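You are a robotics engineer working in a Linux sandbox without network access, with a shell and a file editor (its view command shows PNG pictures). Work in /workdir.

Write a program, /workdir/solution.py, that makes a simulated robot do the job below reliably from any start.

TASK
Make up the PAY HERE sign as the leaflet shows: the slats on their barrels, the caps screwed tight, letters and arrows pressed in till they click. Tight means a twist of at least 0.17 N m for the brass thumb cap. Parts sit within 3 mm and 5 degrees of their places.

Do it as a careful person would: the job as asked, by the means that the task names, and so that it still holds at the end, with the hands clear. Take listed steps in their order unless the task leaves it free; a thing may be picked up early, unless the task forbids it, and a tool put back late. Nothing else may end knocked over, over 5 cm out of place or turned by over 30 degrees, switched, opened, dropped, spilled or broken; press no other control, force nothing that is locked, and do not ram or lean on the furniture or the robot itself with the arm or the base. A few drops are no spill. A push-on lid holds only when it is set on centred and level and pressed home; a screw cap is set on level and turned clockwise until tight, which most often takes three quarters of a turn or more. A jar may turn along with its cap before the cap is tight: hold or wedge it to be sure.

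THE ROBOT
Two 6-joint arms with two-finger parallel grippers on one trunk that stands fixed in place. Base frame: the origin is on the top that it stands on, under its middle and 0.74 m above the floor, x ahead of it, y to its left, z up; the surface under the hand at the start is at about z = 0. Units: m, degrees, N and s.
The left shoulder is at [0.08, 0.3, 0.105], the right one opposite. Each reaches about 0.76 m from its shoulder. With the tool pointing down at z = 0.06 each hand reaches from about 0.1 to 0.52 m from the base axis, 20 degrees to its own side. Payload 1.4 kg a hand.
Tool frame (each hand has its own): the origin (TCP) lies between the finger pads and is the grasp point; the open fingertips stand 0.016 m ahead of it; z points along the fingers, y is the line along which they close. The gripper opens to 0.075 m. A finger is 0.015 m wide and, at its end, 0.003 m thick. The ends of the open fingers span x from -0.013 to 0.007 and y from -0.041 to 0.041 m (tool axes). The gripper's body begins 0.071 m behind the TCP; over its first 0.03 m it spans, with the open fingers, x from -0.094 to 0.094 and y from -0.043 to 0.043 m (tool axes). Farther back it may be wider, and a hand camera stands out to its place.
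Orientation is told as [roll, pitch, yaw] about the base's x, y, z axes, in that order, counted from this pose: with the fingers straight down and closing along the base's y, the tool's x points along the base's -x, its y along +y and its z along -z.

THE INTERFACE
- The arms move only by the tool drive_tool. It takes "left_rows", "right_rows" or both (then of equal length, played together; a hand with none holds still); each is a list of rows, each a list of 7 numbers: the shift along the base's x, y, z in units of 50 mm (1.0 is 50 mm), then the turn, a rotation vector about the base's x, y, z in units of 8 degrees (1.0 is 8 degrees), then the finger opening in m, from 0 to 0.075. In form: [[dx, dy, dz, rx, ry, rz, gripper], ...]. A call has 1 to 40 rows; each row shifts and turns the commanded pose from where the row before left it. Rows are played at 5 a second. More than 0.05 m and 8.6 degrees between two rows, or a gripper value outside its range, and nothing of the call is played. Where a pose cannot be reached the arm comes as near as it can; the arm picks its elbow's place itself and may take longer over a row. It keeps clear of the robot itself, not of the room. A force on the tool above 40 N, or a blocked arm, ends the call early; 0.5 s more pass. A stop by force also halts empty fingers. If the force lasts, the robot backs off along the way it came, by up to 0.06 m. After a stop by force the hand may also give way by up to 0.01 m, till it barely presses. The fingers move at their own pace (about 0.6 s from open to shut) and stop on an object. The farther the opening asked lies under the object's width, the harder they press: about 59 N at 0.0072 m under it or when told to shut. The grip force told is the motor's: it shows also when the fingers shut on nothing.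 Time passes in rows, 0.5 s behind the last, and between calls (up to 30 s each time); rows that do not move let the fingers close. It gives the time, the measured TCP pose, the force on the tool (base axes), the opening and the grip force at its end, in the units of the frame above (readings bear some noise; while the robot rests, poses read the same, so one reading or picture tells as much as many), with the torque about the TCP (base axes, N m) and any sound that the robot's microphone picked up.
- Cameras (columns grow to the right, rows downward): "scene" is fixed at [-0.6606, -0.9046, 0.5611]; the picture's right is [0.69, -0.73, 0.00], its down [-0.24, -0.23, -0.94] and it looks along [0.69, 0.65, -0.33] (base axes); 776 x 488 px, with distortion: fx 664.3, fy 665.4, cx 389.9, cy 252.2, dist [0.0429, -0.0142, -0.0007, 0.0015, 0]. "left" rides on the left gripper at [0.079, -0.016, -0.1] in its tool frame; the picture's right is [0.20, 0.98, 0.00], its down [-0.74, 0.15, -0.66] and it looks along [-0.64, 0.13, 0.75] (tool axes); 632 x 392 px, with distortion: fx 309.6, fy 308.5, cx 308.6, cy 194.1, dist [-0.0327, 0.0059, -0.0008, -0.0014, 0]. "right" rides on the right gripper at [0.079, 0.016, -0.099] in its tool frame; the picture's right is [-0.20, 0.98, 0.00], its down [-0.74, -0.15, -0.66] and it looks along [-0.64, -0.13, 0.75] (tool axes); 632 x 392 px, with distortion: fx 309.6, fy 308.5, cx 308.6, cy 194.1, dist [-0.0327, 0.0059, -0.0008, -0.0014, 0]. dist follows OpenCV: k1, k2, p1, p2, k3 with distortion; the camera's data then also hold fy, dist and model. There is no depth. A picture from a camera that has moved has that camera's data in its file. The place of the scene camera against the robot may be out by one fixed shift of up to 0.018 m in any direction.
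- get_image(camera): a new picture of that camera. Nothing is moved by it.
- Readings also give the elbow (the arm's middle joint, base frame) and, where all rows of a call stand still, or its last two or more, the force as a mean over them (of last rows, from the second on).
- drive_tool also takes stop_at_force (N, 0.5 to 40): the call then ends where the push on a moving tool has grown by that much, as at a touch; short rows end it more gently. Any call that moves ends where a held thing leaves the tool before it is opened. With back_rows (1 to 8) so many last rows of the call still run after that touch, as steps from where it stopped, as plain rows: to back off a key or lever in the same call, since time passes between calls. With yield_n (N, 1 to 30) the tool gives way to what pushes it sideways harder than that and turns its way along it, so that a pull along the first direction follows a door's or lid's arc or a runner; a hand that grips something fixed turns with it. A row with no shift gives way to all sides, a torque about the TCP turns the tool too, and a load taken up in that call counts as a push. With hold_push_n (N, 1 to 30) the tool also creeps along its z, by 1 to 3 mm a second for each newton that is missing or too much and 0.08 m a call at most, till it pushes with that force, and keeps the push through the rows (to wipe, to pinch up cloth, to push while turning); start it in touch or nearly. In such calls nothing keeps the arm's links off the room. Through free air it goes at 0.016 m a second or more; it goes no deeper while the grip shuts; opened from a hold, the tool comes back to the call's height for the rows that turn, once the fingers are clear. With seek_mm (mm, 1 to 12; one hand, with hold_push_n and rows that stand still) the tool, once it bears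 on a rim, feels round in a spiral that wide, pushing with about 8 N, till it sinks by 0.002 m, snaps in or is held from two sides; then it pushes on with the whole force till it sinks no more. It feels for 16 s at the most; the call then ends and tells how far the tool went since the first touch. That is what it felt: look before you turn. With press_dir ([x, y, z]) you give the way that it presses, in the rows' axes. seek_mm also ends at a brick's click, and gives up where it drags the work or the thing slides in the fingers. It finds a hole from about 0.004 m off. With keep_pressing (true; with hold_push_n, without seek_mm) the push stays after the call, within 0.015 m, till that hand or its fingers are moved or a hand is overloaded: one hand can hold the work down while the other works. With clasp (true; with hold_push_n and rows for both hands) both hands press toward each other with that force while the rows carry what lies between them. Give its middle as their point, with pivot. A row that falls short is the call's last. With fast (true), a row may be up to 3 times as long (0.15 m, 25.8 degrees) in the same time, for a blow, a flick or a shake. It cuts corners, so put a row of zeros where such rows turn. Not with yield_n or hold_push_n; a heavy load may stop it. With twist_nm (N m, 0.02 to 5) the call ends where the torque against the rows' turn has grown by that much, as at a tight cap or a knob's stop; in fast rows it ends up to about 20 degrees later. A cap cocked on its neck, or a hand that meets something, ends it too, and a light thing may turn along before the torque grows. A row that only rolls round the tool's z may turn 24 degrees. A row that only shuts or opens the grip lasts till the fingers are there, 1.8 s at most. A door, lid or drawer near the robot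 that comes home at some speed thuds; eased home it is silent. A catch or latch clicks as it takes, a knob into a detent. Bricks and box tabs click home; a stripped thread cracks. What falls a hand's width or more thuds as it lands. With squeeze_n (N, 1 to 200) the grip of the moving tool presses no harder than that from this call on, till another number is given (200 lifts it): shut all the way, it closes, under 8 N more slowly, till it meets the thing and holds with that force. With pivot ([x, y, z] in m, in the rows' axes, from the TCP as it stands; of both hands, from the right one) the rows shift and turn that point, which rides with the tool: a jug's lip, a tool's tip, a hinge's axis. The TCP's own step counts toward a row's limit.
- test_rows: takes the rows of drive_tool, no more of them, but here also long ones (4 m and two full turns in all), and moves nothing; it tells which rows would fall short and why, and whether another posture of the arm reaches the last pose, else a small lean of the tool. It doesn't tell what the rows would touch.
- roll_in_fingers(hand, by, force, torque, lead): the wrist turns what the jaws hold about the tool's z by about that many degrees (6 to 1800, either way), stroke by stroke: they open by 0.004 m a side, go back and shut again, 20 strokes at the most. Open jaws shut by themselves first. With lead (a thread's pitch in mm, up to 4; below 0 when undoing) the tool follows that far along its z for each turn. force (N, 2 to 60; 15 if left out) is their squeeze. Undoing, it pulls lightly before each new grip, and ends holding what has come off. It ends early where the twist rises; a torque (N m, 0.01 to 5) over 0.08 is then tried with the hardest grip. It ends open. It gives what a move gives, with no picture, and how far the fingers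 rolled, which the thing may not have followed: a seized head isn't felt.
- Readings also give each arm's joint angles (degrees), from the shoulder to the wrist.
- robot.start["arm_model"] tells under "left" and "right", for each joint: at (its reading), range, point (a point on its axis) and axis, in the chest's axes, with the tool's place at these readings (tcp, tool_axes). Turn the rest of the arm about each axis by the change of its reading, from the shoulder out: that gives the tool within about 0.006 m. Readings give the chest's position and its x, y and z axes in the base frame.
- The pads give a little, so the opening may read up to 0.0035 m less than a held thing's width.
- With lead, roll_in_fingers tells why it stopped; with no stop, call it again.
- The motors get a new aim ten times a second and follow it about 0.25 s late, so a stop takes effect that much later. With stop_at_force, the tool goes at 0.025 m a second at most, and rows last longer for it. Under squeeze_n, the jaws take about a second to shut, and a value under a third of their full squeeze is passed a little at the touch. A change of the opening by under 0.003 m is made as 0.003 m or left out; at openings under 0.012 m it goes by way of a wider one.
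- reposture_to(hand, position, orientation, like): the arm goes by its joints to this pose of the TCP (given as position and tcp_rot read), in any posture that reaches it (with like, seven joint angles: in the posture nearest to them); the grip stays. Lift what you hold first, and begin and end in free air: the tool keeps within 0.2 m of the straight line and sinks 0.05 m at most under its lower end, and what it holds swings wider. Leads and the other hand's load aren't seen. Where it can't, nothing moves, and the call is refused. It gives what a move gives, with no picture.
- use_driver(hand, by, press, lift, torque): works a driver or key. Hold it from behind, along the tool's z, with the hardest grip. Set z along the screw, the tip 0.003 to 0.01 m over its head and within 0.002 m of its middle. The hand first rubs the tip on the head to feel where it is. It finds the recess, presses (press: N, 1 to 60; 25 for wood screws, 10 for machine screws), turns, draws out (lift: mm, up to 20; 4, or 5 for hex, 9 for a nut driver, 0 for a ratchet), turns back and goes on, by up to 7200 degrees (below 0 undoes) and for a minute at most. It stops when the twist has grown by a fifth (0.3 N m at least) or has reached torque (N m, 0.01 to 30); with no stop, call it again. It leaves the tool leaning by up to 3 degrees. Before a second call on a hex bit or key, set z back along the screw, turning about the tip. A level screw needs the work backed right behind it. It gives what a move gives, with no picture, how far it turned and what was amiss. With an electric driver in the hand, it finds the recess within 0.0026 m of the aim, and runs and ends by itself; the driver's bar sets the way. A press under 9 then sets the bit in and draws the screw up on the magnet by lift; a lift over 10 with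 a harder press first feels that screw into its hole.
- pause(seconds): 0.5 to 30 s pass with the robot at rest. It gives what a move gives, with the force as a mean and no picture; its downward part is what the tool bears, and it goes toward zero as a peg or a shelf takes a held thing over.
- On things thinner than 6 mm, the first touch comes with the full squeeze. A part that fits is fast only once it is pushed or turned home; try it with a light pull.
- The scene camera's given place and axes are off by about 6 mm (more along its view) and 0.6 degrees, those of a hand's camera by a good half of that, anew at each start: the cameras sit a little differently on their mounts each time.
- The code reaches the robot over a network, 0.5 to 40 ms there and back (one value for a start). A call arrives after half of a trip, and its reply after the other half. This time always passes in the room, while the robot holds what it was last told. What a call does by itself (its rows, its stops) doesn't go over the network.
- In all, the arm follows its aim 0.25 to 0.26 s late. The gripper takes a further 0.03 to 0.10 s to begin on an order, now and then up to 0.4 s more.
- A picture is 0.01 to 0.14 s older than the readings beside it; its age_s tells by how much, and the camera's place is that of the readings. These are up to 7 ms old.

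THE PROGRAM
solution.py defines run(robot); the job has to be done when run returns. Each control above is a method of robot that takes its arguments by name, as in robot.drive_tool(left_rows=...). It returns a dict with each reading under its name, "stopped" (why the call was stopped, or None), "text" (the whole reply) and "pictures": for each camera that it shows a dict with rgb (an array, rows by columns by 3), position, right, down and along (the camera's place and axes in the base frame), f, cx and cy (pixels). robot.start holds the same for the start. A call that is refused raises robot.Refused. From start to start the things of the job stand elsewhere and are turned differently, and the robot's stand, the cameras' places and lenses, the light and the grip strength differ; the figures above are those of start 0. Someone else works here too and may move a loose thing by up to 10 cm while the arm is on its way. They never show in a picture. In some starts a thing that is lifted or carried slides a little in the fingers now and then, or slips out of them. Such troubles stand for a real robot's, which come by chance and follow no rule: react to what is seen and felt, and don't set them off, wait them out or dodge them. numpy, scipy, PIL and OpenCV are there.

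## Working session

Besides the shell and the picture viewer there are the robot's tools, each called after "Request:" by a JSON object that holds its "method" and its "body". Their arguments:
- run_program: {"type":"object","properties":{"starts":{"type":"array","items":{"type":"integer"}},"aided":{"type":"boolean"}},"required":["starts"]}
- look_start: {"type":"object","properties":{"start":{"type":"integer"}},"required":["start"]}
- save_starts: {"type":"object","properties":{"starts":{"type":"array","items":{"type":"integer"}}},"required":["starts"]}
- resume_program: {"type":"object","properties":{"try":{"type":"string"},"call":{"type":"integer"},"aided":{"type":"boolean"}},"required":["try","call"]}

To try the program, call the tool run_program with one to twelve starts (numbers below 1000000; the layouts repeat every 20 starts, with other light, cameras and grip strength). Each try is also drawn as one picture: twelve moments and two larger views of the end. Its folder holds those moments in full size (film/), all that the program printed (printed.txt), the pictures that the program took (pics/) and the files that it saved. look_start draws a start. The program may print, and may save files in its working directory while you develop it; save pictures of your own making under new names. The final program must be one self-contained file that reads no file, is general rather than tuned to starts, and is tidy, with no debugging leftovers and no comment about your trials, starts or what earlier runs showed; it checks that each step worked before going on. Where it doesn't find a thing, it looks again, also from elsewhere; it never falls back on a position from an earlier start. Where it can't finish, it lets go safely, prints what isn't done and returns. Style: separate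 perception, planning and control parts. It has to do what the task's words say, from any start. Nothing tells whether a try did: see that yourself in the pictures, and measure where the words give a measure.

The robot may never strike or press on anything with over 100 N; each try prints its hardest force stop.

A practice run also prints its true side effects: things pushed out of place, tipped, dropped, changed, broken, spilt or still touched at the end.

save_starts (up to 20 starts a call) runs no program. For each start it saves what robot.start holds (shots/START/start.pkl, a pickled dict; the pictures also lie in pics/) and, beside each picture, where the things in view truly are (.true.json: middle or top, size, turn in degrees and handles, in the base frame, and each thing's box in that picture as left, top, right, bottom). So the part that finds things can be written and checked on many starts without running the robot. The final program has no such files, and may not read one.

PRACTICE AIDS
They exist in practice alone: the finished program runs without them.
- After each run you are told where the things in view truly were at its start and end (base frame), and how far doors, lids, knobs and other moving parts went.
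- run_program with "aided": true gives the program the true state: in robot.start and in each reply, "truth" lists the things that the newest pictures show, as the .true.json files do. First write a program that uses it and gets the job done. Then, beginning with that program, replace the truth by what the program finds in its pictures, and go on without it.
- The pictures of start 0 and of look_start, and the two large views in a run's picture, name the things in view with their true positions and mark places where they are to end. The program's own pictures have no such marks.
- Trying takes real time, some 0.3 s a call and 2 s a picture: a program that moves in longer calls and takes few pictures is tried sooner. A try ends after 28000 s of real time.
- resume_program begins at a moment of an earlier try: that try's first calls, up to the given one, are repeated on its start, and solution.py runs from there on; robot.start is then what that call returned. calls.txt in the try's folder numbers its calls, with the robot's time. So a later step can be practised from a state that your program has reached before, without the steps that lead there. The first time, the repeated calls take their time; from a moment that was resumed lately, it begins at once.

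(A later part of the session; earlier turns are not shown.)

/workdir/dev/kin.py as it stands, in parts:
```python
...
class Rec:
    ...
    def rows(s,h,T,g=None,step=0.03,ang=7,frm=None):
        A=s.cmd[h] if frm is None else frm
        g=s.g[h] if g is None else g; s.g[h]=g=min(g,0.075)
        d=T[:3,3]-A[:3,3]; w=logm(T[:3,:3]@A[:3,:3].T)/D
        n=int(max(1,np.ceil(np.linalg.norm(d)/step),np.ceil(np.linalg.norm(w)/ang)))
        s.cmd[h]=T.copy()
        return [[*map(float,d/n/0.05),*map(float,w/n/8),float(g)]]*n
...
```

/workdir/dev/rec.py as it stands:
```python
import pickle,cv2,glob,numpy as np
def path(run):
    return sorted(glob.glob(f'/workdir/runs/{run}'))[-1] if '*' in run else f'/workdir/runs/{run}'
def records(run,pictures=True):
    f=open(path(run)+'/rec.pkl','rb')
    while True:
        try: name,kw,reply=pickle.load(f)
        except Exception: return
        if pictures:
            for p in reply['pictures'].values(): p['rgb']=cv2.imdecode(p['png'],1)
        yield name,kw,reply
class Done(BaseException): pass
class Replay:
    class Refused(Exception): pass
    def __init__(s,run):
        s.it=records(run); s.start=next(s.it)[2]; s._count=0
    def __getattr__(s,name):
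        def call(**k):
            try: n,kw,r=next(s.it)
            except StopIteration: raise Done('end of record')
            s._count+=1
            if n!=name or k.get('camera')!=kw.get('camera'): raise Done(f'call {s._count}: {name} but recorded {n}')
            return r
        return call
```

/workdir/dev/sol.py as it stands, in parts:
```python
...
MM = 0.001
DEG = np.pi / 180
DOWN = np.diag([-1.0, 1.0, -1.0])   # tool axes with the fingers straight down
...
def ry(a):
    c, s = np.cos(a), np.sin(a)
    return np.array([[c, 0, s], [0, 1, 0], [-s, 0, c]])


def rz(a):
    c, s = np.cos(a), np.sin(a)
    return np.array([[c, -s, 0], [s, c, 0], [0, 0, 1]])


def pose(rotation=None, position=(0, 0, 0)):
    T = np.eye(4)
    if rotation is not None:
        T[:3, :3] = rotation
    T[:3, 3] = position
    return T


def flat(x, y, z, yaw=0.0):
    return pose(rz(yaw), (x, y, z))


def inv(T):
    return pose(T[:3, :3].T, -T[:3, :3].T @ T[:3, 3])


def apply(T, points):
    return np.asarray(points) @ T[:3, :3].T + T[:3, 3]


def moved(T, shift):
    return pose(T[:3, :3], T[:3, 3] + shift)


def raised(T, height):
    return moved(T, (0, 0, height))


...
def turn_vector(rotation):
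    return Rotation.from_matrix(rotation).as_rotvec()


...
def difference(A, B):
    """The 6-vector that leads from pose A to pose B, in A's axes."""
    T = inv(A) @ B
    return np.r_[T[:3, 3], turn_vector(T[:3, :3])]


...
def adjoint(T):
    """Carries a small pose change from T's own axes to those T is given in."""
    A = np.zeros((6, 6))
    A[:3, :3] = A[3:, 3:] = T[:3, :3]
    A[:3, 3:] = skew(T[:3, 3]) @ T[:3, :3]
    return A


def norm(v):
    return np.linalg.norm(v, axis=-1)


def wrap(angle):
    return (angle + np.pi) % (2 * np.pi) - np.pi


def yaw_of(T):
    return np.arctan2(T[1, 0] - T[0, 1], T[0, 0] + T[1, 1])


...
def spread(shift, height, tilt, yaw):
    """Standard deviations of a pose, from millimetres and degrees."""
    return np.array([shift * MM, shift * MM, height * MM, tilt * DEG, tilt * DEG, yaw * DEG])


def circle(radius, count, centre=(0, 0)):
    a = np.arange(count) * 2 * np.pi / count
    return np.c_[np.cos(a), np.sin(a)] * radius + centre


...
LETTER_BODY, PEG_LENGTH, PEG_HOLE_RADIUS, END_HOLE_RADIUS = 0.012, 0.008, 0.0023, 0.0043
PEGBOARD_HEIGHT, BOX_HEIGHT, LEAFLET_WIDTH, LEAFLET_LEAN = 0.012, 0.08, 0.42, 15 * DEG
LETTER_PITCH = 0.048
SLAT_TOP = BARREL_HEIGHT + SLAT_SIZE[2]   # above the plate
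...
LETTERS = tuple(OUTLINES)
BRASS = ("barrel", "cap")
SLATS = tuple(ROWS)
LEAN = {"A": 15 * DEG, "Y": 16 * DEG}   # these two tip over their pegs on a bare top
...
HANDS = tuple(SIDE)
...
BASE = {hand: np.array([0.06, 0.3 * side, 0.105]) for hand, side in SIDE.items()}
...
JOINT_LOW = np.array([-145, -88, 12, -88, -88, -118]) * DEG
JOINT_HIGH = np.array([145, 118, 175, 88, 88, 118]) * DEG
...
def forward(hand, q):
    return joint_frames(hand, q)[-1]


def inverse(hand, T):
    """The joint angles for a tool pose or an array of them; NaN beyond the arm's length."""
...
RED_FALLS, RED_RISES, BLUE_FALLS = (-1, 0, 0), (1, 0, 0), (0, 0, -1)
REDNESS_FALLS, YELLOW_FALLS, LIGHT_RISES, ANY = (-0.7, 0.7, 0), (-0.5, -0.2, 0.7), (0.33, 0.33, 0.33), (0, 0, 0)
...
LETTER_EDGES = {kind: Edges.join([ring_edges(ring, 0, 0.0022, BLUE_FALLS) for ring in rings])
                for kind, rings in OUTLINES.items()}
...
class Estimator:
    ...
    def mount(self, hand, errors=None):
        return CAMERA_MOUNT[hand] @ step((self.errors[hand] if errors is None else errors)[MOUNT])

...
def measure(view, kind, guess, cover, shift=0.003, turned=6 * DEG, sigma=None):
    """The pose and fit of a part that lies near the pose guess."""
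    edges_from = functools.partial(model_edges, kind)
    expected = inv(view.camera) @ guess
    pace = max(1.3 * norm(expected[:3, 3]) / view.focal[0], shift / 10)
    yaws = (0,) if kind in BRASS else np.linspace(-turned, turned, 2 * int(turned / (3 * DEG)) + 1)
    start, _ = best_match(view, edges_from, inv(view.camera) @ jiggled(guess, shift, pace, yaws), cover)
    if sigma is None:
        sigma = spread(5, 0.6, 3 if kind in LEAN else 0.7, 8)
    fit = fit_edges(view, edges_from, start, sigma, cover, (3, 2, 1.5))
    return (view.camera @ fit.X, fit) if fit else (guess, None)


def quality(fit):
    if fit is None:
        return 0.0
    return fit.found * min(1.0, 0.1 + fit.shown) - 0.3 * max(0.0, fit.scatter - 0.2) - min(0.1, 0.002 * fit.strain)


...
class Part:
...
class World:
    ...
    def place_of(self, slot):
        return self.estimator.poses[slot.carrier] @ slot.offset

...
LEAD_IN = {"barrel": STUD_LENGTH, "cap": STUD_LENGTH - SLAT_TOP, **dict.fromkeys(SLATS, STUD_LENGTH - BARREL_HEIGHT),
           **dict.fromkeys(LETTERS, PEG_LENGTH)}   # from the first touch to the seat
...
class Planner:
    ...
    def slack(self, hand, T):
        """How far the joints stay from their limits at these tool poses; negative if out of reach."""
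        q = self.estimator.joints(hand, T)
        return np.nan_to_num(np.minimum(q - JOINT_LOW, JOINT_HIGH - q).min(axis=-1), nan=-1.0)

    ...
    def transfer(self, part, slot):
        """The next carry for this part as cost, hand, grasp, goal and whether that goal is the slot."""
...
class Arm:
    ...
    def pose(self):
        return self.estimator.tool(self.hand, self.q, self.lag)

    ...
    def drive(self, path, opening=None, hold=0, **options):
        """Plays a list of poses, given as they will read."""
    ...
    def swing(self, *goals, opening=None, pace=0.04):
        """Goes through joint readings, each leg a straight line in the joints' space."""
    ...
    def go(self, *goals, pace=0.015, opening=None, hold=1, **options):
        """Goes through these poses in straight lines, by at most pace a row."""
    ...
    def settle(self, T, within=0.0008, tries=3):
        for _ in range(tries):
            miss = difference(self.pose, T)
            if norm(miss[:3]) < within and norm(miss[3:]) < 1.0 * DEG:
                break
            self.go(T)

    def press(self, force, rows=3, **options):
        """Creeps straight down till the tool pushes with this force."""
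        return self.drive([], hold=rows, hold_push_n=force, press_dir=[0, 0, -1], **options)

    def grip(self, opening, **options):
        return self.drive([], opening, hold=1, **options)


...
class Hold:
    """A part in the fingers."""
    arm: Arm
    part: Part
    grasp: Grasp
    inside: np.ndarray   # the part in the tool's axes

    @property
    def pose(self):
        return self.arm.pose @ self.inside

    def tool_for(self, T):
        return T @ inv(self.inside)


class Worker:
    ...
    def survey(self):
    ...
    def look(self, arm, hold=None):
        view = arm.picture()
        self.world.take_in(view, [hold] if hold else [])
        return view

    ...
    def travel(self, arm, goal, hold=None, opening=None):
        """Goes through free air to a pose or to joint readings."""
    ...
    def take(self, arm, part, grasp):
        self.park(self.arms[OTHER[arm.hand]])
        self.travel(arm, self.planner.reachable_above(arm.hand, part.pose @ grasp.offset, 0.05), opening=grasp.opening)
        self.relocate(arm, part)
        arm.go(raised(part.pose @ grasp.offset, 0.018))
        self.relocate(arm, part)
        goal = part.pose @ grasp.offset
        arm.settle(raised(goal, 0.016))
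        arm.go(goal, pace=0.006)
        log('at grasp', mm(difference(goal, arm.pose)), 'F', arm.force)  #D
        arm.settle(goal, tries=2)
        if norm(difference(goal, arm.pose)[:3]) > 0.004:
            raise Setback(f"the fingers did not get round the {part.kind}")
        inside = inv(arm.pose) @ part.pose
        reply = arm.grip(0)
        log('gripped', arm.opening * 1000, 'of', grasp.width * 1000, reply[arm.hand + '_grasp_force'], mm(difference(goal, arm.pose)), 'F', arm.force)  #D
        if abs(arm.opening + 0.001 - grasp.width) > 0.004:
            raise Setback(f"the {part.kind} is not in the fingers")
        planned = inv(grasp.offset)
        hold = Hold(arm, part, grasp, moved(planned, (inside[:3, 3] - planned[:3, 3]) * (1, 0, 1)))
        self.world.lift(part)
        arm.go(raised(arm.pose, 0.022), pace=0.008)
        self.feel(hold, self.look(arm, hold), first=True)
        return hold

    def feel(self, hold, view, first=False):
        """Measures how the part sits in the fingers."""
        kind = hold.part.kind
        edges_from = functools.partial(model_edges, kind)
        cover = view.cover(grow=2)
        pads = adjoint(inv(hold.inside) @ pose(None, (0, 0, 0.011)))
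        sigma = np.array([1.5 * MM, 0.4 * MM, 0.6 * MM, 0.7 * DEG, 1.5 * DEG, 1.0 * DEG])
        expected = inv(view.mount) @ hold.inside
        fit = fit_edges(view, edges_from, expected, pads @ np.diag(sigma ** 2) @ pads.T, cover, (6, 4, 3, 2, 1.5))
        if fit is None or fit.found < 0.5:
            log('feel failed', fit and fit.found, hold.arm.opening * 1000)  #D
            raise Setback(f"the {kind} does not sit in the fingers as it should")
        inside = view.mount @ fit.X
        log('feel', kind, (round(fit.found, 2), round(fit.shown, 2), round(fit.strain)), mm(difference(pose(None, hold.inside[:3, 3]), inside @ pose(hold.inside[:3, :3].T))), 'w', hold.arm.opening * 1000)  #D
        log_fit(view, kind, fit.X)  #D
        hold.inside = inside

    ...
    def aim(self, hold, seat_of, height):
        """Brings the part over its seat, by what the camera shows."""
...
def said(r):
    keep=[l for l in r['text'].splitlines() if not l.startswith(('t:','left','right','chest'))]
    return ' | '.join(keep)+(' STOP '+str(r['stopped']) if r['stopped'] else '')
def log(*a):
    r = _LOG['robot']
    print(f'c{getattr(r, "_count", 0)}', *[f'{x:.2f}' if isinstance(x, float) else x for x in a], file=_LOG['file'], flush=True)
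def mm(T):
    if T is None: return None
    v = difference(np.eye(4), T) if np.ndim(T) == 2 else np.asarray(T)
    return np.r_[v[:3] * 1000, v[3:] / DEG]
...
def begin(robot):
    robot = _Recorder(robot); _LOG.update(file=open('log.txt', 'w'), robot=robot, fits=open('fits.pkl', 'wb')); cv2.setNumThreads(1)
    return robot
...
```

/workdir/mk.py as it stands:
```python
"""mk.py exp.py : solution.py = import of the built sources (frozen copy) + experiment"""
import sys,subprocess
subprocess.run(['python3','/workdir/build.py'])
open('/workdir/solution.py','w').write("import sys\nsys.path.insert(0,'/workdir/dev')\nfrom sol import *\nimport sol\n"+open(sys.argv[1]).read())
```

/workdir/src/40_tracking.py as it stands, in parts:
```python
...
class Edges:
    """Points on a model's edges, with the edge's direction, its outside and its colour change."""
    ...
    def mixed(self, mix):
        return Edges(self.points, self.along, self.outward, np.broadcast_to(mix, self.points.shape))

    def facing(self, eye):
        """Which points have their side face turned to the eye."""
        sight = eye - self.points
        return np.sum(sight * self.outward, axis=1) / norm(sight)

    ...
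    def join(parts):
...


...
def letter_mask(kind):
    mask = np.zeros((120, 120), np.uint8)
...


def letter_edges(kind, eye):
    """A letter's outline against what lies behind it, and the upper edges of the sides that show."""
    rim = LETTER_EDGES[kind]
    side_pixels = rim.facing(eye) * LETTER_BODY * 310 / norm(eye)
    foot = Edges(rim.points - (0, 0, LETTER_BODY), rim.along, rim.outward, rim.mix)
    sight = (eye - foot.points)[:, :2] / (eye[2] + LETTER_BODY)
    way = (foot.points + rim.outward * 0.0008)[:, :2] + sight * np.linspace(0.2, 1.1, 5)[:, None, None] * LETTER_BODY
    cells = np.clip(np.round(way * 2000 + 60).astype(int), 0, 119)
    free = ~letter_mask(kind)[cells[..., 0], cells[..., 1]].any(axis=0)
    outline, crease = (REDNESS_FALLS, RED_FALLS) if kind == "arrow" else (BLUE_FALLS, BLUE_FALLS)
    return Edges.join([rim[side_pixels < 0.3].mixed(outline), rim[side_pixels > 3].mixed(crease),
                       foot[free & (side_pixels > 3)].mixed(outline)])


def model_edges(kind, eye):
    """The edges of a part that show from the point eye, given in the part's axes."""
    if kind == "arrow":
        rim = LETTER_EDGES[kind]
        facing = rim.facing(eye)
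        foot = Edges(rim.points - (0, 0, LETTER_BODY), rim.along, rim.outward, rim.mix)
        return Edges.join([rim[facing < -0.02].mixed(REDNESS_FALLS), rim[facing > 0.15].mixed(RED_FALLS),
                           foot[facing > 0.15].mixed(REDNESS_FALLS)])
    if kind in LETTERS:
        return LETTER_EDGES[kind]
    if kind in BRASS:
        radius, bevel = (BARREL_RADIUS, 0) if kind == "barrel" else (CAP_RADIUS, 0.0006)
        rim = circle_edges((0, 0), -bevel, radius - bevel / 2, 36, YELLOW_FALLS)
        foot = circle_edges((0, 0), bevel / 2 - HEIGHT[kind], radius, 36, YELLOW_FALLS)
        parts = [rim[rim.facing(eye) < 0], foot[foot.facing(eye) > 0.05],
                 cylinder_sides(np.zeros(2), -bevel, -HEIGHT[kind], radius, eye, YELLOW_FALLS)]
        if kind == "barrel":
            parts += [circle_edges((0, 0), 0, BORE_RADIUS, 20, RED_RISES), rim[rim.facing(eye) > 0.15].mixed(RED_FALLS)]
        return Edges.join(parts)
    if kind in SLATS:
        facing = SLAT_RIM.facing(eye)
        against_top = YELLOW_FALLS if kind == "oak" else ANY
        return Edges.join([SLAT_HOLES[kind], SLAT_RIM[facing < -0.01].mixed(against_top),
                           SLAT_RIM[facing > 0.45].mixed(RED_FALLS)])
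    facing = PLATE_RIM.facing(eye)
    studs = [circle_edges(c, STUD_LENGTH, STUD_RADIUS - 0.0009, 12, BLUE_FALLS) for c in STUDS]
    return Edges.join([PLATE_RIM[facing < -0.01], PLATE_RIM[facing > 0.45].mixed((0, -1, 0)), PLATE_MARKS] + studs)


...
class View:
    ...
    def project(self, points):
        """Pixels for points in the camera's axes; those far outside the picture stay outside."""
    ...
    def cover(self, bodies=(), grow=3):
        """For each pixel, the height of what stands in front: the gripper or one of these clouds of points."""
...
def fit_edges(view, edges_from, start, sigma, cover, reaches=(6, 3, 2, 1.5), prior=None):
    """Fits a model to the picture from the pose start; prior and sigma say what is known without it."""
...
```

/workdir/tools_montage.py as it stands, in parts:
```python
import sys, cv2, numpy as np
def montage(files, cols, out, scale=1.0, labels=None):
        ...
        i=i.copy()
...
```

```bash
cd /workdir/dev; cat > t11.py <<'E'
import pickle,sys,collections
from util import *
F=[dict(f,run=s) for s in (1,3,5,7) for f in pickle.load(open(f'/workdir/tmp/feel_009_start{s}.pkl','rb'))]
sigma=np.array([1.5*MM,0.4*MM,0.8*MM,0.7*DEG,1.5*DEG,1.0*DEG]); seen=collections.Counter(); ims=[];L=[]
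for f in F:
    if f['kind'] not in LETTERS: continue
    seen[f['run'],f['n']]+=1
    if seen[f['run'],f['n']]!=2: continue
    v=f['view']; pads=adjoint(inv(f['prior'])@pose(None,(0,0,0.011))); o=[]
    for fn in (model_edges,letter_edges):
        fit=fit_edges(v,functools.partial(fn,f['kind']),inv(v.mount)@f['prior'],pads@np.diag(sigma**2)@pads.T,v.cover(grow=2),(6,4,3,2,1.5))
        I=v.mount@fit.X; o+=[mm(difference(pose(None,f['prior'][:3,3]),I@pose(f['prior'][:3,:3].T))).round(1),round(fit.strain)]
    print(f['run'],f['call'],f['kind'],round(f['grasp'].width*1000),round(f['grasp'].tilt/DEG),*o)
    if f['kind'] in 'PAYHER' and f['kind'] not in L:
        S=4; im=cv2.resize(v.rgb[...,::-1].copy(),None,fx=S,fy=S,interpolation=cv2.INTER_CUBIC)
        for p in v.project(apply(fit.X,letter_edges(f['kind'],inv(fit.X)[:3,3]).points)): cv2.circle(im,tuple(np.round(((p+0.5)*S-0.5)*16).astype(int)),24,(255,0,255),-1,cv2.LINE_AA,4)
        c=(v.project(fit.X[:3,3])*S).astype(int); ims.append(im[c[1]-270:c[1]+220,c[0]-260:c[0]+260][::-1,::-1].copy()); L.append(f['kind'])
montage(ims,3,'/workdir/tmp/a.png',labels=L,scale=1)
E
python3 t11.py
```

```text
3 398 arrow 12 0 [ 0.7 -0.4  0.2  0.2 -0.7 -0.1] 2 [ 0.7 -0.4  0.2  0.2 -0.7 -0.1] 2
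3 427 P 44 0 [-0.7  0.5  0.7  0.4 -0.6 -0.1] 5 [-1.5  0.6  1.5  0.6 -2.6  0.2] 15
3 449 A 44 20 [ 0.3  0.  -0.8  1.7 -1.1  0.6] 16 [-2.6  0.8  3.1  0.6 -3.3  0.4] 33
3 469 A 44 10 [ 1.5 -0.3 -0.5  0.1  0.1  0.5] 3 [-0.6 -0.3  2.5  0.4 -2.1  0.9] 19
3 493 Y 10 -12 [ 0.7  0.5 -1.3  1.  -0.1  0.5] 10 [ 1.2  0.4 -2.1  0.3  0.9  0.1] 9
3 537 arrow 12 0 [-0.2  0.5 -0.2 -0.5  0.4 -0.5] 3 [-0.3  0.5 -0.2 -0.5  0.4 -0.4] 3
3 556 arrow 12 0 [-1.1 -0.2  0.3  1.6  0.2  0.9] 9 [-1.1 -0.2  0.3  1.6  0.2  0.9] 9
3 615 E 44 0 [ 0.1  0.5  0.3 -0.3 -1.4  0. ] 3 [-0.9  0.8  1.6  0.5 -3.6  0.5] 16
3 640 R 32 0 [ 1.6 -0.2 -2.2  1.3  1.6  1.8] 26 [ 0.6 -0.  -1.1  1.8  0.1  1.9] 18
3 669 E 26 0 [-0.1 -0.5 -0.1  1.7  1.3  1.7] 18 [ 0.  -0.6 -0.3  1.   1.5  1.1] 11
5 326 arrow 44 0 [ 0.2  0.6  1.3 -0.8 -0.7 -0.8] 22 [ 0.3  0.6  1.2  0.3 -0.  -0.2] 12
5 353 P 44 0 [-0.   0.2 -0.8  1.  -0.1 -0.3] 4 [-0.4  0.2 -0.1  1.  -1.1 -0.1] 4
5 377 A 44 0 [ 2.  -0.2 -1.   1.   0.8 -0.4] 9 [ 0.5  0.2  1.1  0.5 -1.3 -0.6] 4
5 402 Y 44 30 [ 1.6  0.6 -0.8  2.2  0.6 -1.2] 44 [-1.1 -0.4  1.6 -0.7 -0.4 -0.5] 11
5 422 Y 44 0 [ 0.8  0.3 -0.1  0.3  0.5 -0.4] 1 [ 0.5  0.7  0.2  0.2 -2.2 -0.4] 6
5 446 arrow 12 0 [ 1.   0.6  0.4 -0.  -1.2 -0.2] 6 [ 0.7  0.5  0.7  1.1 -2.5  0.7] 7
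5 474 H 33 0 [ 1.1  0.3 -0.2 -1.   1.  -0.2] 5 [ 1.   0.3 -0.1 -0.8  0.8 -0.1] 3
5 496 E 26 20 [-1.4  0.9 -1.  -0.1  0.1  0. ] 8 [-0.5  0.7 -2.2 -0.2  0.5 -0.1] 12
5 519 R 44 0 [-0.2  0.5 -1.   1.4 -1.2 -0.5] 9 [-2.8  1.   2.1  0.3 -3.2 -1. ] 31
5 549 E 26 20 [ 1.4  0.9 -0.1  1.3  2.  -0.7] 12 [ 1.5  0.9 -0.2  1.3  2.  -0.7] 11
7 413 arrow 44 0 [-0.7  0.6  1.  -0.7 -1.7 -0.7] 20 [-0.5  0.4  0.6 -0.2 -1.5 -0.5] 7
7 435 P 44 30 [ 1.8  0.2  1.4  0.8 -1.9 -0.4] 8 [-0.1  0.3  3.1 -0.8 -0.5  0.1] 22
7 451 P 44 0 [ 0.4  0.1 -0.2  0.6 -0.   0.3] 2 [-0.   0.2  0.4  0.6 -1.3  0.3] 2
7 479 A 44 0 [ 1.9 -0.1 -1.   0.3  0.3  0.9] 6 [ 0.8  0.3  0.6 -0.1 -1.3  0.7] 2
7 507 Y 44 0 [-0.1 -0.  -0.4  0.2  0.8 -0.2] 1 [-0.5  0.4  0.2  0.2 -2.1 -0.1] 4
7 537 H 33 0 [ 1.6  0.2  0.1 -0.3  0.2  0.1] 2 [ 1.4  0.2  0.2 -0.2 -0.   0.1] 2
7 564 E 44 0 [ 0.8  0.3 -0.4 -0.3 -0.7  0.2] 2 [-0.6  0.6  1.4  0.4 -3.5  0.7] 13
7 589 R 44 0 [-0.7  0.4 -1.3 -0.1 -1.7 -1.3] 6 [-3.1  0.8  1.4 -0.6 -3.8 -1.2] 29
7 613 E 26 0 [ 2.2  1.5 -0.1 -0.9 -0.5 -1.8] 27 [ 3.1  1.2 -1.3 -0.3  0.4 -1.4] 20
```

View /workdir/tmp/a.png

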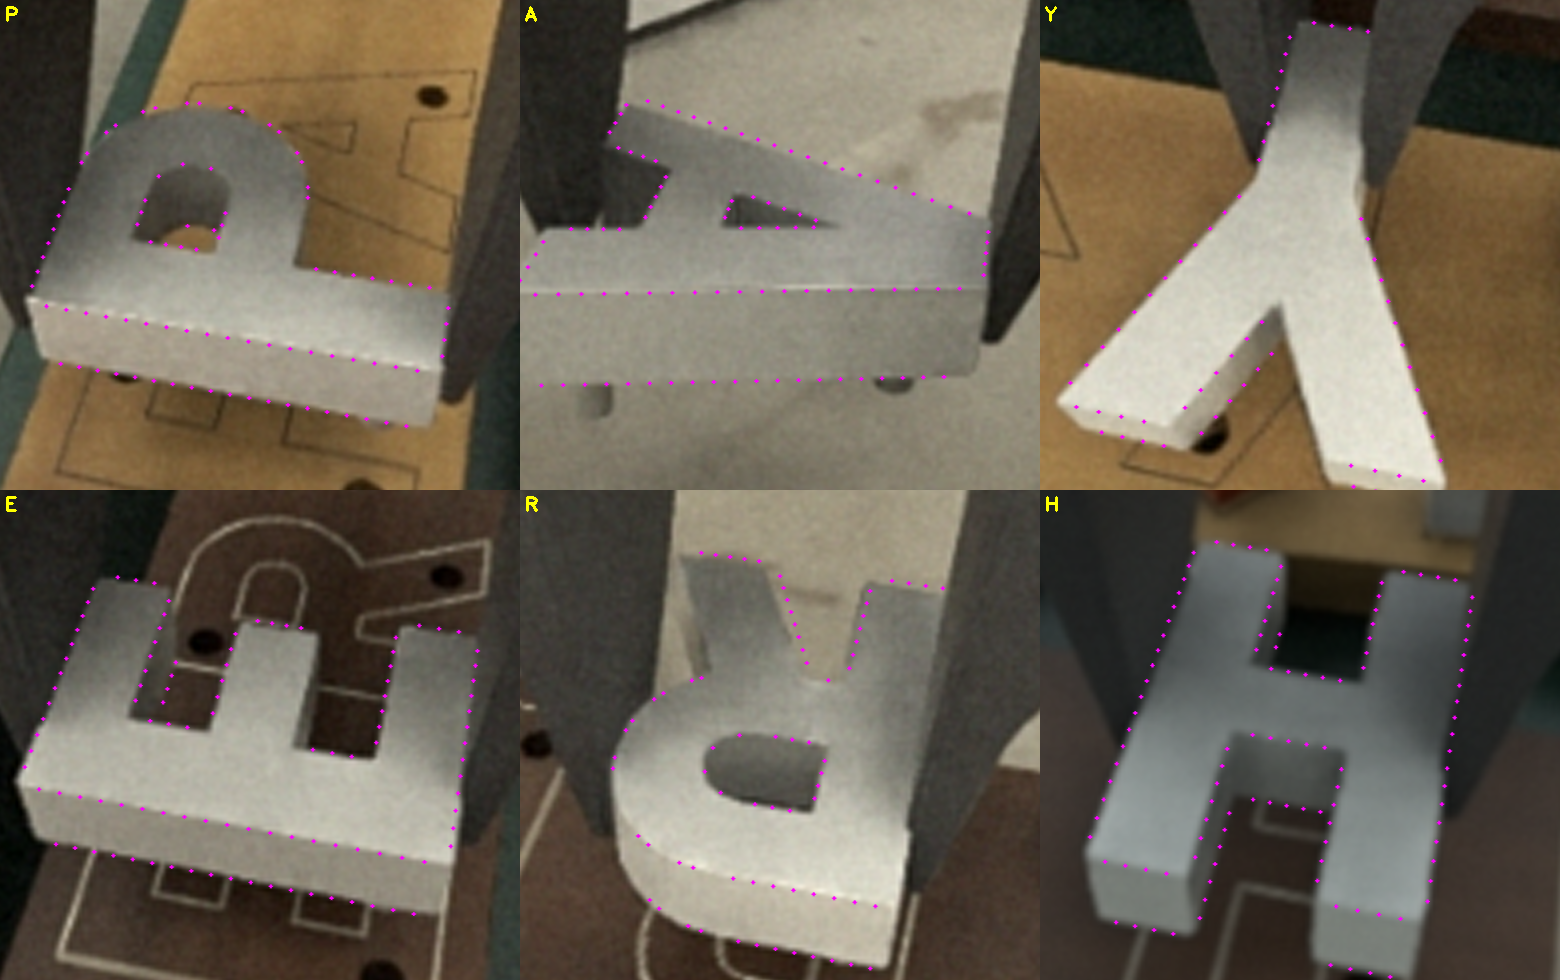

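```bash
cd /workdir/dev; cat > t12.py <<'E'
import pickle,sys,collections
from util import *
F=[dict(f,run=s) for s in (1,3,5,7) for f in pickle.load(open(f'/workdir/tmp/feel_009_start{s}.pkl','rb')) if f['kind'] in LETTERS]
seen=collections.Counter(); G=[]
for f in F:
    seen[f['run'],f['n']]+=1
    if seen[f['run'],f['n']] in(1,2,3): f['cover']=f['view'].cover(grow=2); G.append(f)
def edges(kind,eye,r,crease,depth):
    rim = LETTER_EDGES[kind]
    side = rim.facing(eye) * LETTER_BODY * 310 / norm(eye)
    def rounded(z,up):
        sight=eye-(rim.points+(0,0,z)); a=np.sum(sight*rim.outward,axis=1); b=sight[:,2]; n=np.hypot(a,b); a,b=np.abs(a/n),np.abs(b/n)
        return Edges(rim.points+(0,0,z)+r*((b-1)[:,None]*rim.outward+up*(a-1)[:,None]*np.array([0,0,1.])),rim.along,rim.outward,rim.mix)
    top,foot=rounded(0,1),rounded(-depth,-1)
    sight = (eye - foot.points)[:, :2] / (eye[2] + LETTER_BODY)
    way = (foot.points + rim.outward * 0.0012)[:, :2] + sight * np.linspace(0.2, 1.1, 5)[:, None, None] * LETTER_BODY
    cells = np.clip(np.round(way * 2000 + 60).astype(int), 0, 119)
    free = ~letter_mask(kind)[cells[..., 0], cells[..., 1]].any(axis=0)
    o,c=(REDNESS_FALLS, RED_FALLS) if kind == "arrow" else (ANY, BLUE_FALLS)
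    return Edges.join([top[side<0.3].mixed(o),foot[free&(side>3)].mixed(o)]+([rim[side>3].mixed(c)] if crease else []))
sigma=np.array([1.5*MM,0.4*MM,0.8*MM,0.7*DEG,1.5*DEG,1.0*DEG])
for r,crease,depth in [(0,1,12),(0,0,12),(.4,0,12),(.8,0,12),(1.2,0,12),(.4,1,12),(.8,1,12),(1.2,1,12),(0,1,11.3),(.4,1,11.5),(.4,0,11.5)]:
    A=[]
    for f in G:
        v=f['view']; pads=adjoint(inv(f['prior'])@pose(None,(0,0,0.011)))
        fit=fit_edges(v,lambda eye:edges(f['kind'],eye,r*MM,crease,depth*MM),inv(v.mount)@f['prior'],pads@np.diag(sigma**2)@pads.T,f['cover'],(6,4,3,2,1.5))
        I=v.mount@fit.X; A.append(np.r_[mm(difference(pose(None,f['prior'][:3,3]),I@pose(f['prior'][:3,:3].T))),fit.found,fit.strain,fit.scatter,f['kind']=='arrow'])
    A=np.array(A)
    for w in(0,1):
        B=A[A[:,9]==w]; print(r,crease,depth,'arrow' if w else 'white','mean',B[:,:6].mean(0).round(1),'sd',B[:,:6].std(0).round(2),'found',B[:,6].mean().round(2),'strain',B[:,7].mean().round(1),'scat',B[:,8].mean().round(3))
E
python3 t12.py
```

```text
0 1 12 white mean [-0.1  0.5  0.5  0.2 -1.1 -0.1] sd [1.42 0.41 1.33 0.56 1.63 0.67] found 0.96 strain 11.6 scat 0.256
0 1 12 arrow mean [-0.   0.2  0.6  0.3 -0.7  0. ] sd [0.57 0.46 0.64 0.71 1.09 0.45] found 0.93 strain 6.8 scat 0.291
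0 0 12 white mean [ 0.2  0.4  0.   0.4 -0.5  0.1] sd [1.17 0.36 0.88 0.68 1.23 0.64] found 0.97 strain 9.4 scat 0.207
0 0 12 arrow mean [-0.2  0.2  0.7 -0.2 -0.4 -0.2] sd [0.68 0.44 0.68 0.56 0.99 0.52] found 0.97 strain 8.0 scat 0.233
0.4 0 12 white mean [ 0.4  0.3 -0.3  0.5 -0.3  0.1] sd [1.18 0.38 0.94 0.74 1.16 0.64] found 0.97 strain 8.7 scat 0.208
0.4 0 12 arrow mean [-0.   0.2  0.3 -0.2 -0.1 -0.2] sd [0.64 0.36 0.68 0.55 1.   0.46] found 0.97 strain 5.2 scat 0.229
0.8 0 12 white mean [ 0.6  0.2 -0.8  0.5 -0.1  0. ] sd [1.15 0.37 0.89 0.61 1.11 0.61] found 0.97 strain 8.0 scat 0.211
0.8 0 12 arrow mean [ 0.2  0.2 -0.1 -0.1  0.  -0. ] sd [0.64 0.31 0.68 0.63 1.27 0.44] found 0.98 strain 5.2 scat 0.23
1.2 0 12 white mean [ 0.9  0.1 -1.2  0.4  0.4 -0. ] sd [1.22 0.36 0.91 0.56 1.89 0.65] found 0.96 strain 12.4 scat 0.22
1.2 0 12 arrow mean [ 0.3  0.2 -0.4  0.   0.2  0. ] sd [0.62 0.26 0.75 0.54 1.26 0.38] found 0.97 strain 5.9 scat 0.219
0.4 1 12 white mean [ 0.2  0.4 -0.   0.3 -0.7 -0.1] sd [1.36 0.4  1.27 0.56 1.55 0.67] found 0.96 strain 9.4 scat 0.252
0.4 1 12 arrow mean [ 0.2  0.2  0.1  0.3 -0.3  0.1] sd [0.55 0.38 0.72 0.73 1.1  0.42] found 0.93 strain 5.1 scat 0.297
0.8 1 12 white mean [ 0.6  0.3 -0.6  0.3 -0.3 -0.1] sd [1.33 0.4  1.24 0.55 1.49 0.64] found 0.96 strain 9.1 scat 0.249
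0.8 1 12 arrow mean [ 0.4  0.2 -0.5  0.3  0.2  0.1] sd [0.58 0.3  0.75 0.75 1.07 0.38] found 0.93 strain 4.9 scat 0.298
1.2 1 12 white mean [ 0.9  0.2 -1.2  0.4  0.  -0.1] sd [1.32 0.4  1.26 0.47 1.49 0.64] found 0.95 strain 10.9 scat 0.246
1.2 1 12 arrow mean [ 0.6  0.2 -0.9  0.3  0.7  0.1] sd [0.56 0.23 0.87 0.75 0.96 0.4 ] found 0.92 strain 6.2 scat 0.306
0 1 11.3 white mean [ 0.7  0.3 -0.6  0.4 -0.1 -0.1] sd [1.38 0.36 1.41 0.54 1.48 0.62] found 0.96 strain 9.7 scat 0.238
0 1 11.3 arrow mean [ 0.4  0.2 -0.1  0.3  0.3  0.1] sd [0.57 0.32 0.79 0.78 1.08 0.41] found 0.93 strain 5.0 scat 0.295
0.4 1 11.5 white mean [ 0.8  0.3 -0.9  0.4  0.  -0.1] sd [1.37 0.37 1.37 0.49 1.47 0.63] found 0.96 strain 10.0 scat 0.236
0.4 1 11.5 arrow mean [ 0.5  0.2 -0.4  0.4  0.5  0.1] sd [0.57 0.28 0.8  0.79 1.07 0.38] found 0.93 strain 5.1 scat 0.301
0.4 0 11.5 white mean [ 0.7  0.2 -0.6  0.4 -0.1 -0. ] sd [1.19 0.37 0.92 0.59 1.14 0.63] found 0.97 strain 8.0 scat 0.211
0.4 0 11.5 arrow mean [ 0.2  0.2  0.  -0.1  0.2 -0.1] sd [0.66 0.3  0.68 0.54 1.08 0.38] found 0.97 strain 4.3 scat 0.221
```

```bash
cd /workdir && python3 - <<'E'
s=open('src/40_tracking.py').read()
old=s[s.index('def letter_edges(kind, eye):'):s.index('def model_edges(kind, eye):')]
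new='''def rounded_edges(rim, z, inward, eye):
    """Where the rounded edge at the height z shows as an outline; inward is the way along z into the body."""
    sight = eye - rim.points - (0, 0, z)
    angle = np.arctan2(np.abs(np.sum(sight * rim.outward, axis=1)), sight[:, 2])[:, None]
    shift = (np.cos(angle) - 1) * rim.outward + (1 - np.sin(angle)) * np.array([0, 0, inward])
    return replace(rim, points=rim.points + (0, 0, z) + LETTER_ROUNDING * shift)


def outline_edges(kind, eye):
    """The edges by which a part stands out from whatever lies behind it, as in the fingers."""
    if kind not in LETTERS:
        edges = model_edges(kind, eye)
        return edges.mixed(ANY) if kind in BRASS else edges
    rim = LETTER_EDGES[kind].mixed(REDNESS_FALLS if kind == "arrow" else ANY)
    side_pixels = rim.facing(eye) * LETTER_BODY * 310 / norm(eye)
    top, foot = rounded_edges(rim, 0, -1, eye), rounded_edges(rim, -LETTER_BODY, 1, eye)
    sight = (eye - foot.points)[:, :2] / (eye[2] + LETTER_BODY)
    way = (foot.points + rim.outward * 0.0012)[:, :2] + sight * np.linspace(0.2, 1.1, 5)[:, None, None] * LETTER_BODY
    cells = np.clip(np.round(way * 2000 + 60).astype(int), 0, 119)
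    free = ~letter_mask(kind)[cells[..., 0], cells[..., 1]].any(axis=0)
    return Edges.join([top[side_pixels < 0.3], foot[free & (side_pixels > 3)]])


'''
s=s.replace(old,new); open('src/40_tracking.py','w').write(s)
s=open('src/20_parts.py').read()
s=s.replace("LETTER_PITCH = 0.048","LETTER_PITCH, LETTER_ROUNDING = 0.048, 0.0005"); open('src/20_parts.py','w').write(s)
s=open('src/80_skills.py').read()
s=s.replace("    inside: np.ndarray   # the part in the tool's axes\n","    inside: np.ndarray   # the part in the tool's axes\n    taken: np.ndarray    # the same, as it was when the fingers shut\n")
s=s.replace("        hold = Hold(arm, part, grasp, moved(planned, (inside[:3, 3] - planned[:3, 3]) * (1, 0, 1)))\n","        inside = moved(planned, (inside[:3, 3] - planned[:3, 3]) * (1, 0, 1))\n        hold = Hold(arm, part, grasp, inside, inside)\n")
s=s.replace("functools.partial(model_edges, kind)\n        cover = view.cover(grow=2)","functools.partial(outline_edges, kind)\n        cover = view.cover(grow=2)")
s=s.replace("pads = adjoint(inv(hold.inside)","pads = adjoint(inv(hold.taken)").replace("np.array([1.5 * MM, 0.4 * MM, 0.6 * MM, 0.7 * DEG, 1.5 * DEG, 1.0 * DEG])","np.array([1.0 * MM, 0.4 * MM, 0.6 * MM, 0.6 * DEG, (1.5 if kind in SLATS + tuple(LEAN) else 0.7) * DEG, 0.8 * DEG])")
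s=s.replace("cover, (6, 4, 3, 2, 1.5))\n        if fit is None or fit.found < 0.5","cover, (6, 4, 3, 2, 1.5),\n                        inv(view.mount) @ hold.taken)\n        if fit is None or fit.found < 0.5")
open('src/80_skills.py','w').write(s)
E
cat > dev/exp3.py <<'E'
import traceback,os,pickle
def fetch(W,kind):
    w=W.world; best=None
    for slot in [s for s in w.slots if s.kind==kind]:
        for part in ([Part(kind,w.estimator.poses[kind])] if kind in SLATS else [p for p in w.loose if p.kind==kind]):
            if min(norm(part.pose[:2,3]-BASE[h][:2]) for h in HANDS)<0.15: continue
            plan=W.planner.transfer(part,slot)
            if plan[4] and (best is None or plan[0]<best[0][0]): best=(plan,part,slot)
    if best is None: return None
    (cost,hand,grasp,goal,final),part,slot=best
    log('PLAN',kind,hand,cost,'tilt',grasp.tilt/DEG,'width',grasp.width*1000)
    if cost>11: return None
    hold=W.take(W.arms[hand],part,grasp); rel=inv(w.place_of(slot))@goal; seat=lambda:w.place_of(slot)@rel
    W.travel(hold.arm,hold.tool_for(raised(seat(),LEAD_IN[kind]+0.012)),hold); W.aim(hold,seat,LEAD_IN[kind]+0.004)
    return hold,seat,slot
def capture(W,kinds):
    for kind in kinds:
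        got=fetch(W,kind)
        if got: break
    hold,seat,slot=got; arm=hold.arm; lead=LEAD_IN[kind]; rng=np.random.default_rng(0)
    err=lambda:mm(difference(raised(seat(),lead),hold.pose))
    for n in range(36):
        r=(0,1,2,3)[n%4]*MM; a=rng.uniform(0,7); off=flat(r*np.cos(a),r*np.sin(a),0)
        up=hold.tool_for(raised(seat()@off,lead+0.003)); arm.go(up); arm.settle(up,0.0006,2); W.feel(hold,W.look(arm,hold)); e0=err()
        low=hold.tool_for(raised(seat()@off,lead-0.005)); arm.go(low,pace=0.002,hold=2); e1=err(); f1=arm.force; m='-'; e2=f2=None; t0=0;t=0
        if e1[2]>-2.2:
            m='ABC'[(n//4)%3]; t0=arm.drive([],hold=1)['t']
            ring=[moved(arm.read,(R*np.cos(k*np.pi/4),R*np.sin(k*np.pi/4),0)) for R in (0.0025,0.005) for k in range(9)]+[arm.read]
            if m=='A': rr=arm.drive(ring,hold=1)
            if m=='B': rr=arm.press(3,seek_mm=9)
            if m=='C': rr=arm.drive(ring,hold=1,hold_push_n=1.5,press_dir=[0,0,-1])
            e2=err(); f2=arm.force; t=rr['t']
        log('TRIAL',kind,r*1000,'aim',e0,'down',e1,f1,m,e2,f2,round(t-t0), 'SNAP' if m!='-' and 'snap' in rr['text'] else '')
        if m!='-' and 'snap' in rr['text']: return
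        arm.go(raised(arm.pose,0.008-err()[2]*MM),pace=0.004)
def strokes(W):
    hold,seat,slot=fetch(W,'cap'); arm=hold.arm; err=lambda:mm(difference(seat(),hold.pose))
    r=arm.press(4,seek_mm=8); log('set',err(),said(r)); T0=hold.tool_for(raised(seat(),0.004))
    at=lambda a,z:raised(pose(None,seat()[:3,3])@pose(rz(a))@pose(None,-seat()[:3,3])@T0,z)
    A=np.arange(-360,361,4)*DEG; ok=np.array([W.planner.slack(arm.hand,at(a,0))>6*DEG for a in A]); i=j=len(A)//2
    while ok[i-1]: i-=1
    while ok[j+1]: j+=1
    lo,hi=A[i],A[j]; log('range',lo/DEG,hi/DEG); now=0; z=0; total=0
    for n in range(14):
        arm.grip(0.04); arm.go(*[at(a,z) for a in np.linspace(now,hi,5)[1:]]); arm.settle(at(hi,z)); view=W.look(arm)
        T,fit=measure(view,'cap',raised(seat(),z+0.004),view.cover(grow=2),0.002,sigma=spread(0.5,4,2,5)); log('cap at',quality(fit),mm(difference(seat(),T)))
        arm.grip(0); m0=arm.moment
        r=arm.go(*[at(a,z-0.001) for a in np.linspace(hi,lo,5)[1:]],twist_nm=0.2,hold=2); now=hi+wrap(yaw_of(arm.pose@inv(at(hi,0)))+2.5)-2.5; total+=hi-now
        log('stroke',n,round((hi-now)/DEG),round(total/DEG),err(),'F',arm.force,'M',m0*100,arm.moment*100,'t',r['t'],said(r)); z-=0.0007
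        if r['stopped']:
            for k in range(14):
                r=arm.drive([pose(rz(-3*DEG)@arm.read[:3,:3],arm.read[:3,3])],hold=3); log('  more',k,round(yaw_of(arm.read)/DEG,1),'F',arm.force,'M',arm.moment*100,said(r))
                if 'heard' in r['text'] or abs(arm.moment[2])>0.9: break
            break
    arm.grip(0.04); arm.go(raised(arm.pose,0.03))
def reach(W,robot):
    arm=W.arms['left']; arm.swing(np.array([0,-5,115,75,0,0])*DEG,opening=0.05); rng=np.random.default_rng(0); out=[]
    for n in range(700):
        if n%2: r=rng.uniform(0.04,0.19); a=rng.uniform(-100,100)*DEG; p=BASE['left']+(r*np.cos(a),r*np.sin(a),0)
        else: p=np.array([rng.uniform(0.0,0.2),rng.uniform(-0.2,0.22),0])
        p[2]=rng.uniform(0.015,0.09); T=pose(rz(rng.uniform(0,7))@ry(rng.choice([0,0,0,-10,-20,-30,12,24])*DEG)@DOWN,p); q=inverse('left',T)
        if not np.all((q>JOINT_LOW+.01)&(q<JOINT_HIGH-.01)): continue
        via=np.r_[np.clip(q[0],-1.1,1.1),arm.q[1:4],0,q[5]]
        Q=list(np.linspace(arm.q,via,9)[1:])+list(np.linspace(via,q,13)[1:]); rows=[]; last=arm.read
        for x in Q:
            X=forward('left',x); rows.append([*map(float,(X[:3,3]-last[:3,3])/.05),*map(float,turn_vector(X[:3,:3]@last[:3,:3].T)/(8*DEG)),0.05]); last=X
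        try: r=robot.test_rows(left_rows=rows); out.append((Q,r['text']))
        except robot.Refused as e: out.append((Q,'REFUSED '+str(e)))
        pickle.dump(out,open('reach.pkl','wb'))
def run(robot):
    robot=begin(robot); W=Worker(robot); n=int(os.getcwd().split('start')[-1])
    try:
        if n==8: return reach(W,robot._robot)
        W.survey()
        if n in(9,12): return strokes(W)
        capture(W,{3:'PRH',5:'ERP',7:['arrow','H','R'],1:['barrel'],2:['cap'],4:'YAR',6:['oak','walnut']}[n])
    except Exception: log(traceback.format_exc())
E
python3 mk.py dev/exp3.py; python3 -m pyflakes dev/sol.py 2>/dev/null | head
```

```text
(no output)
```

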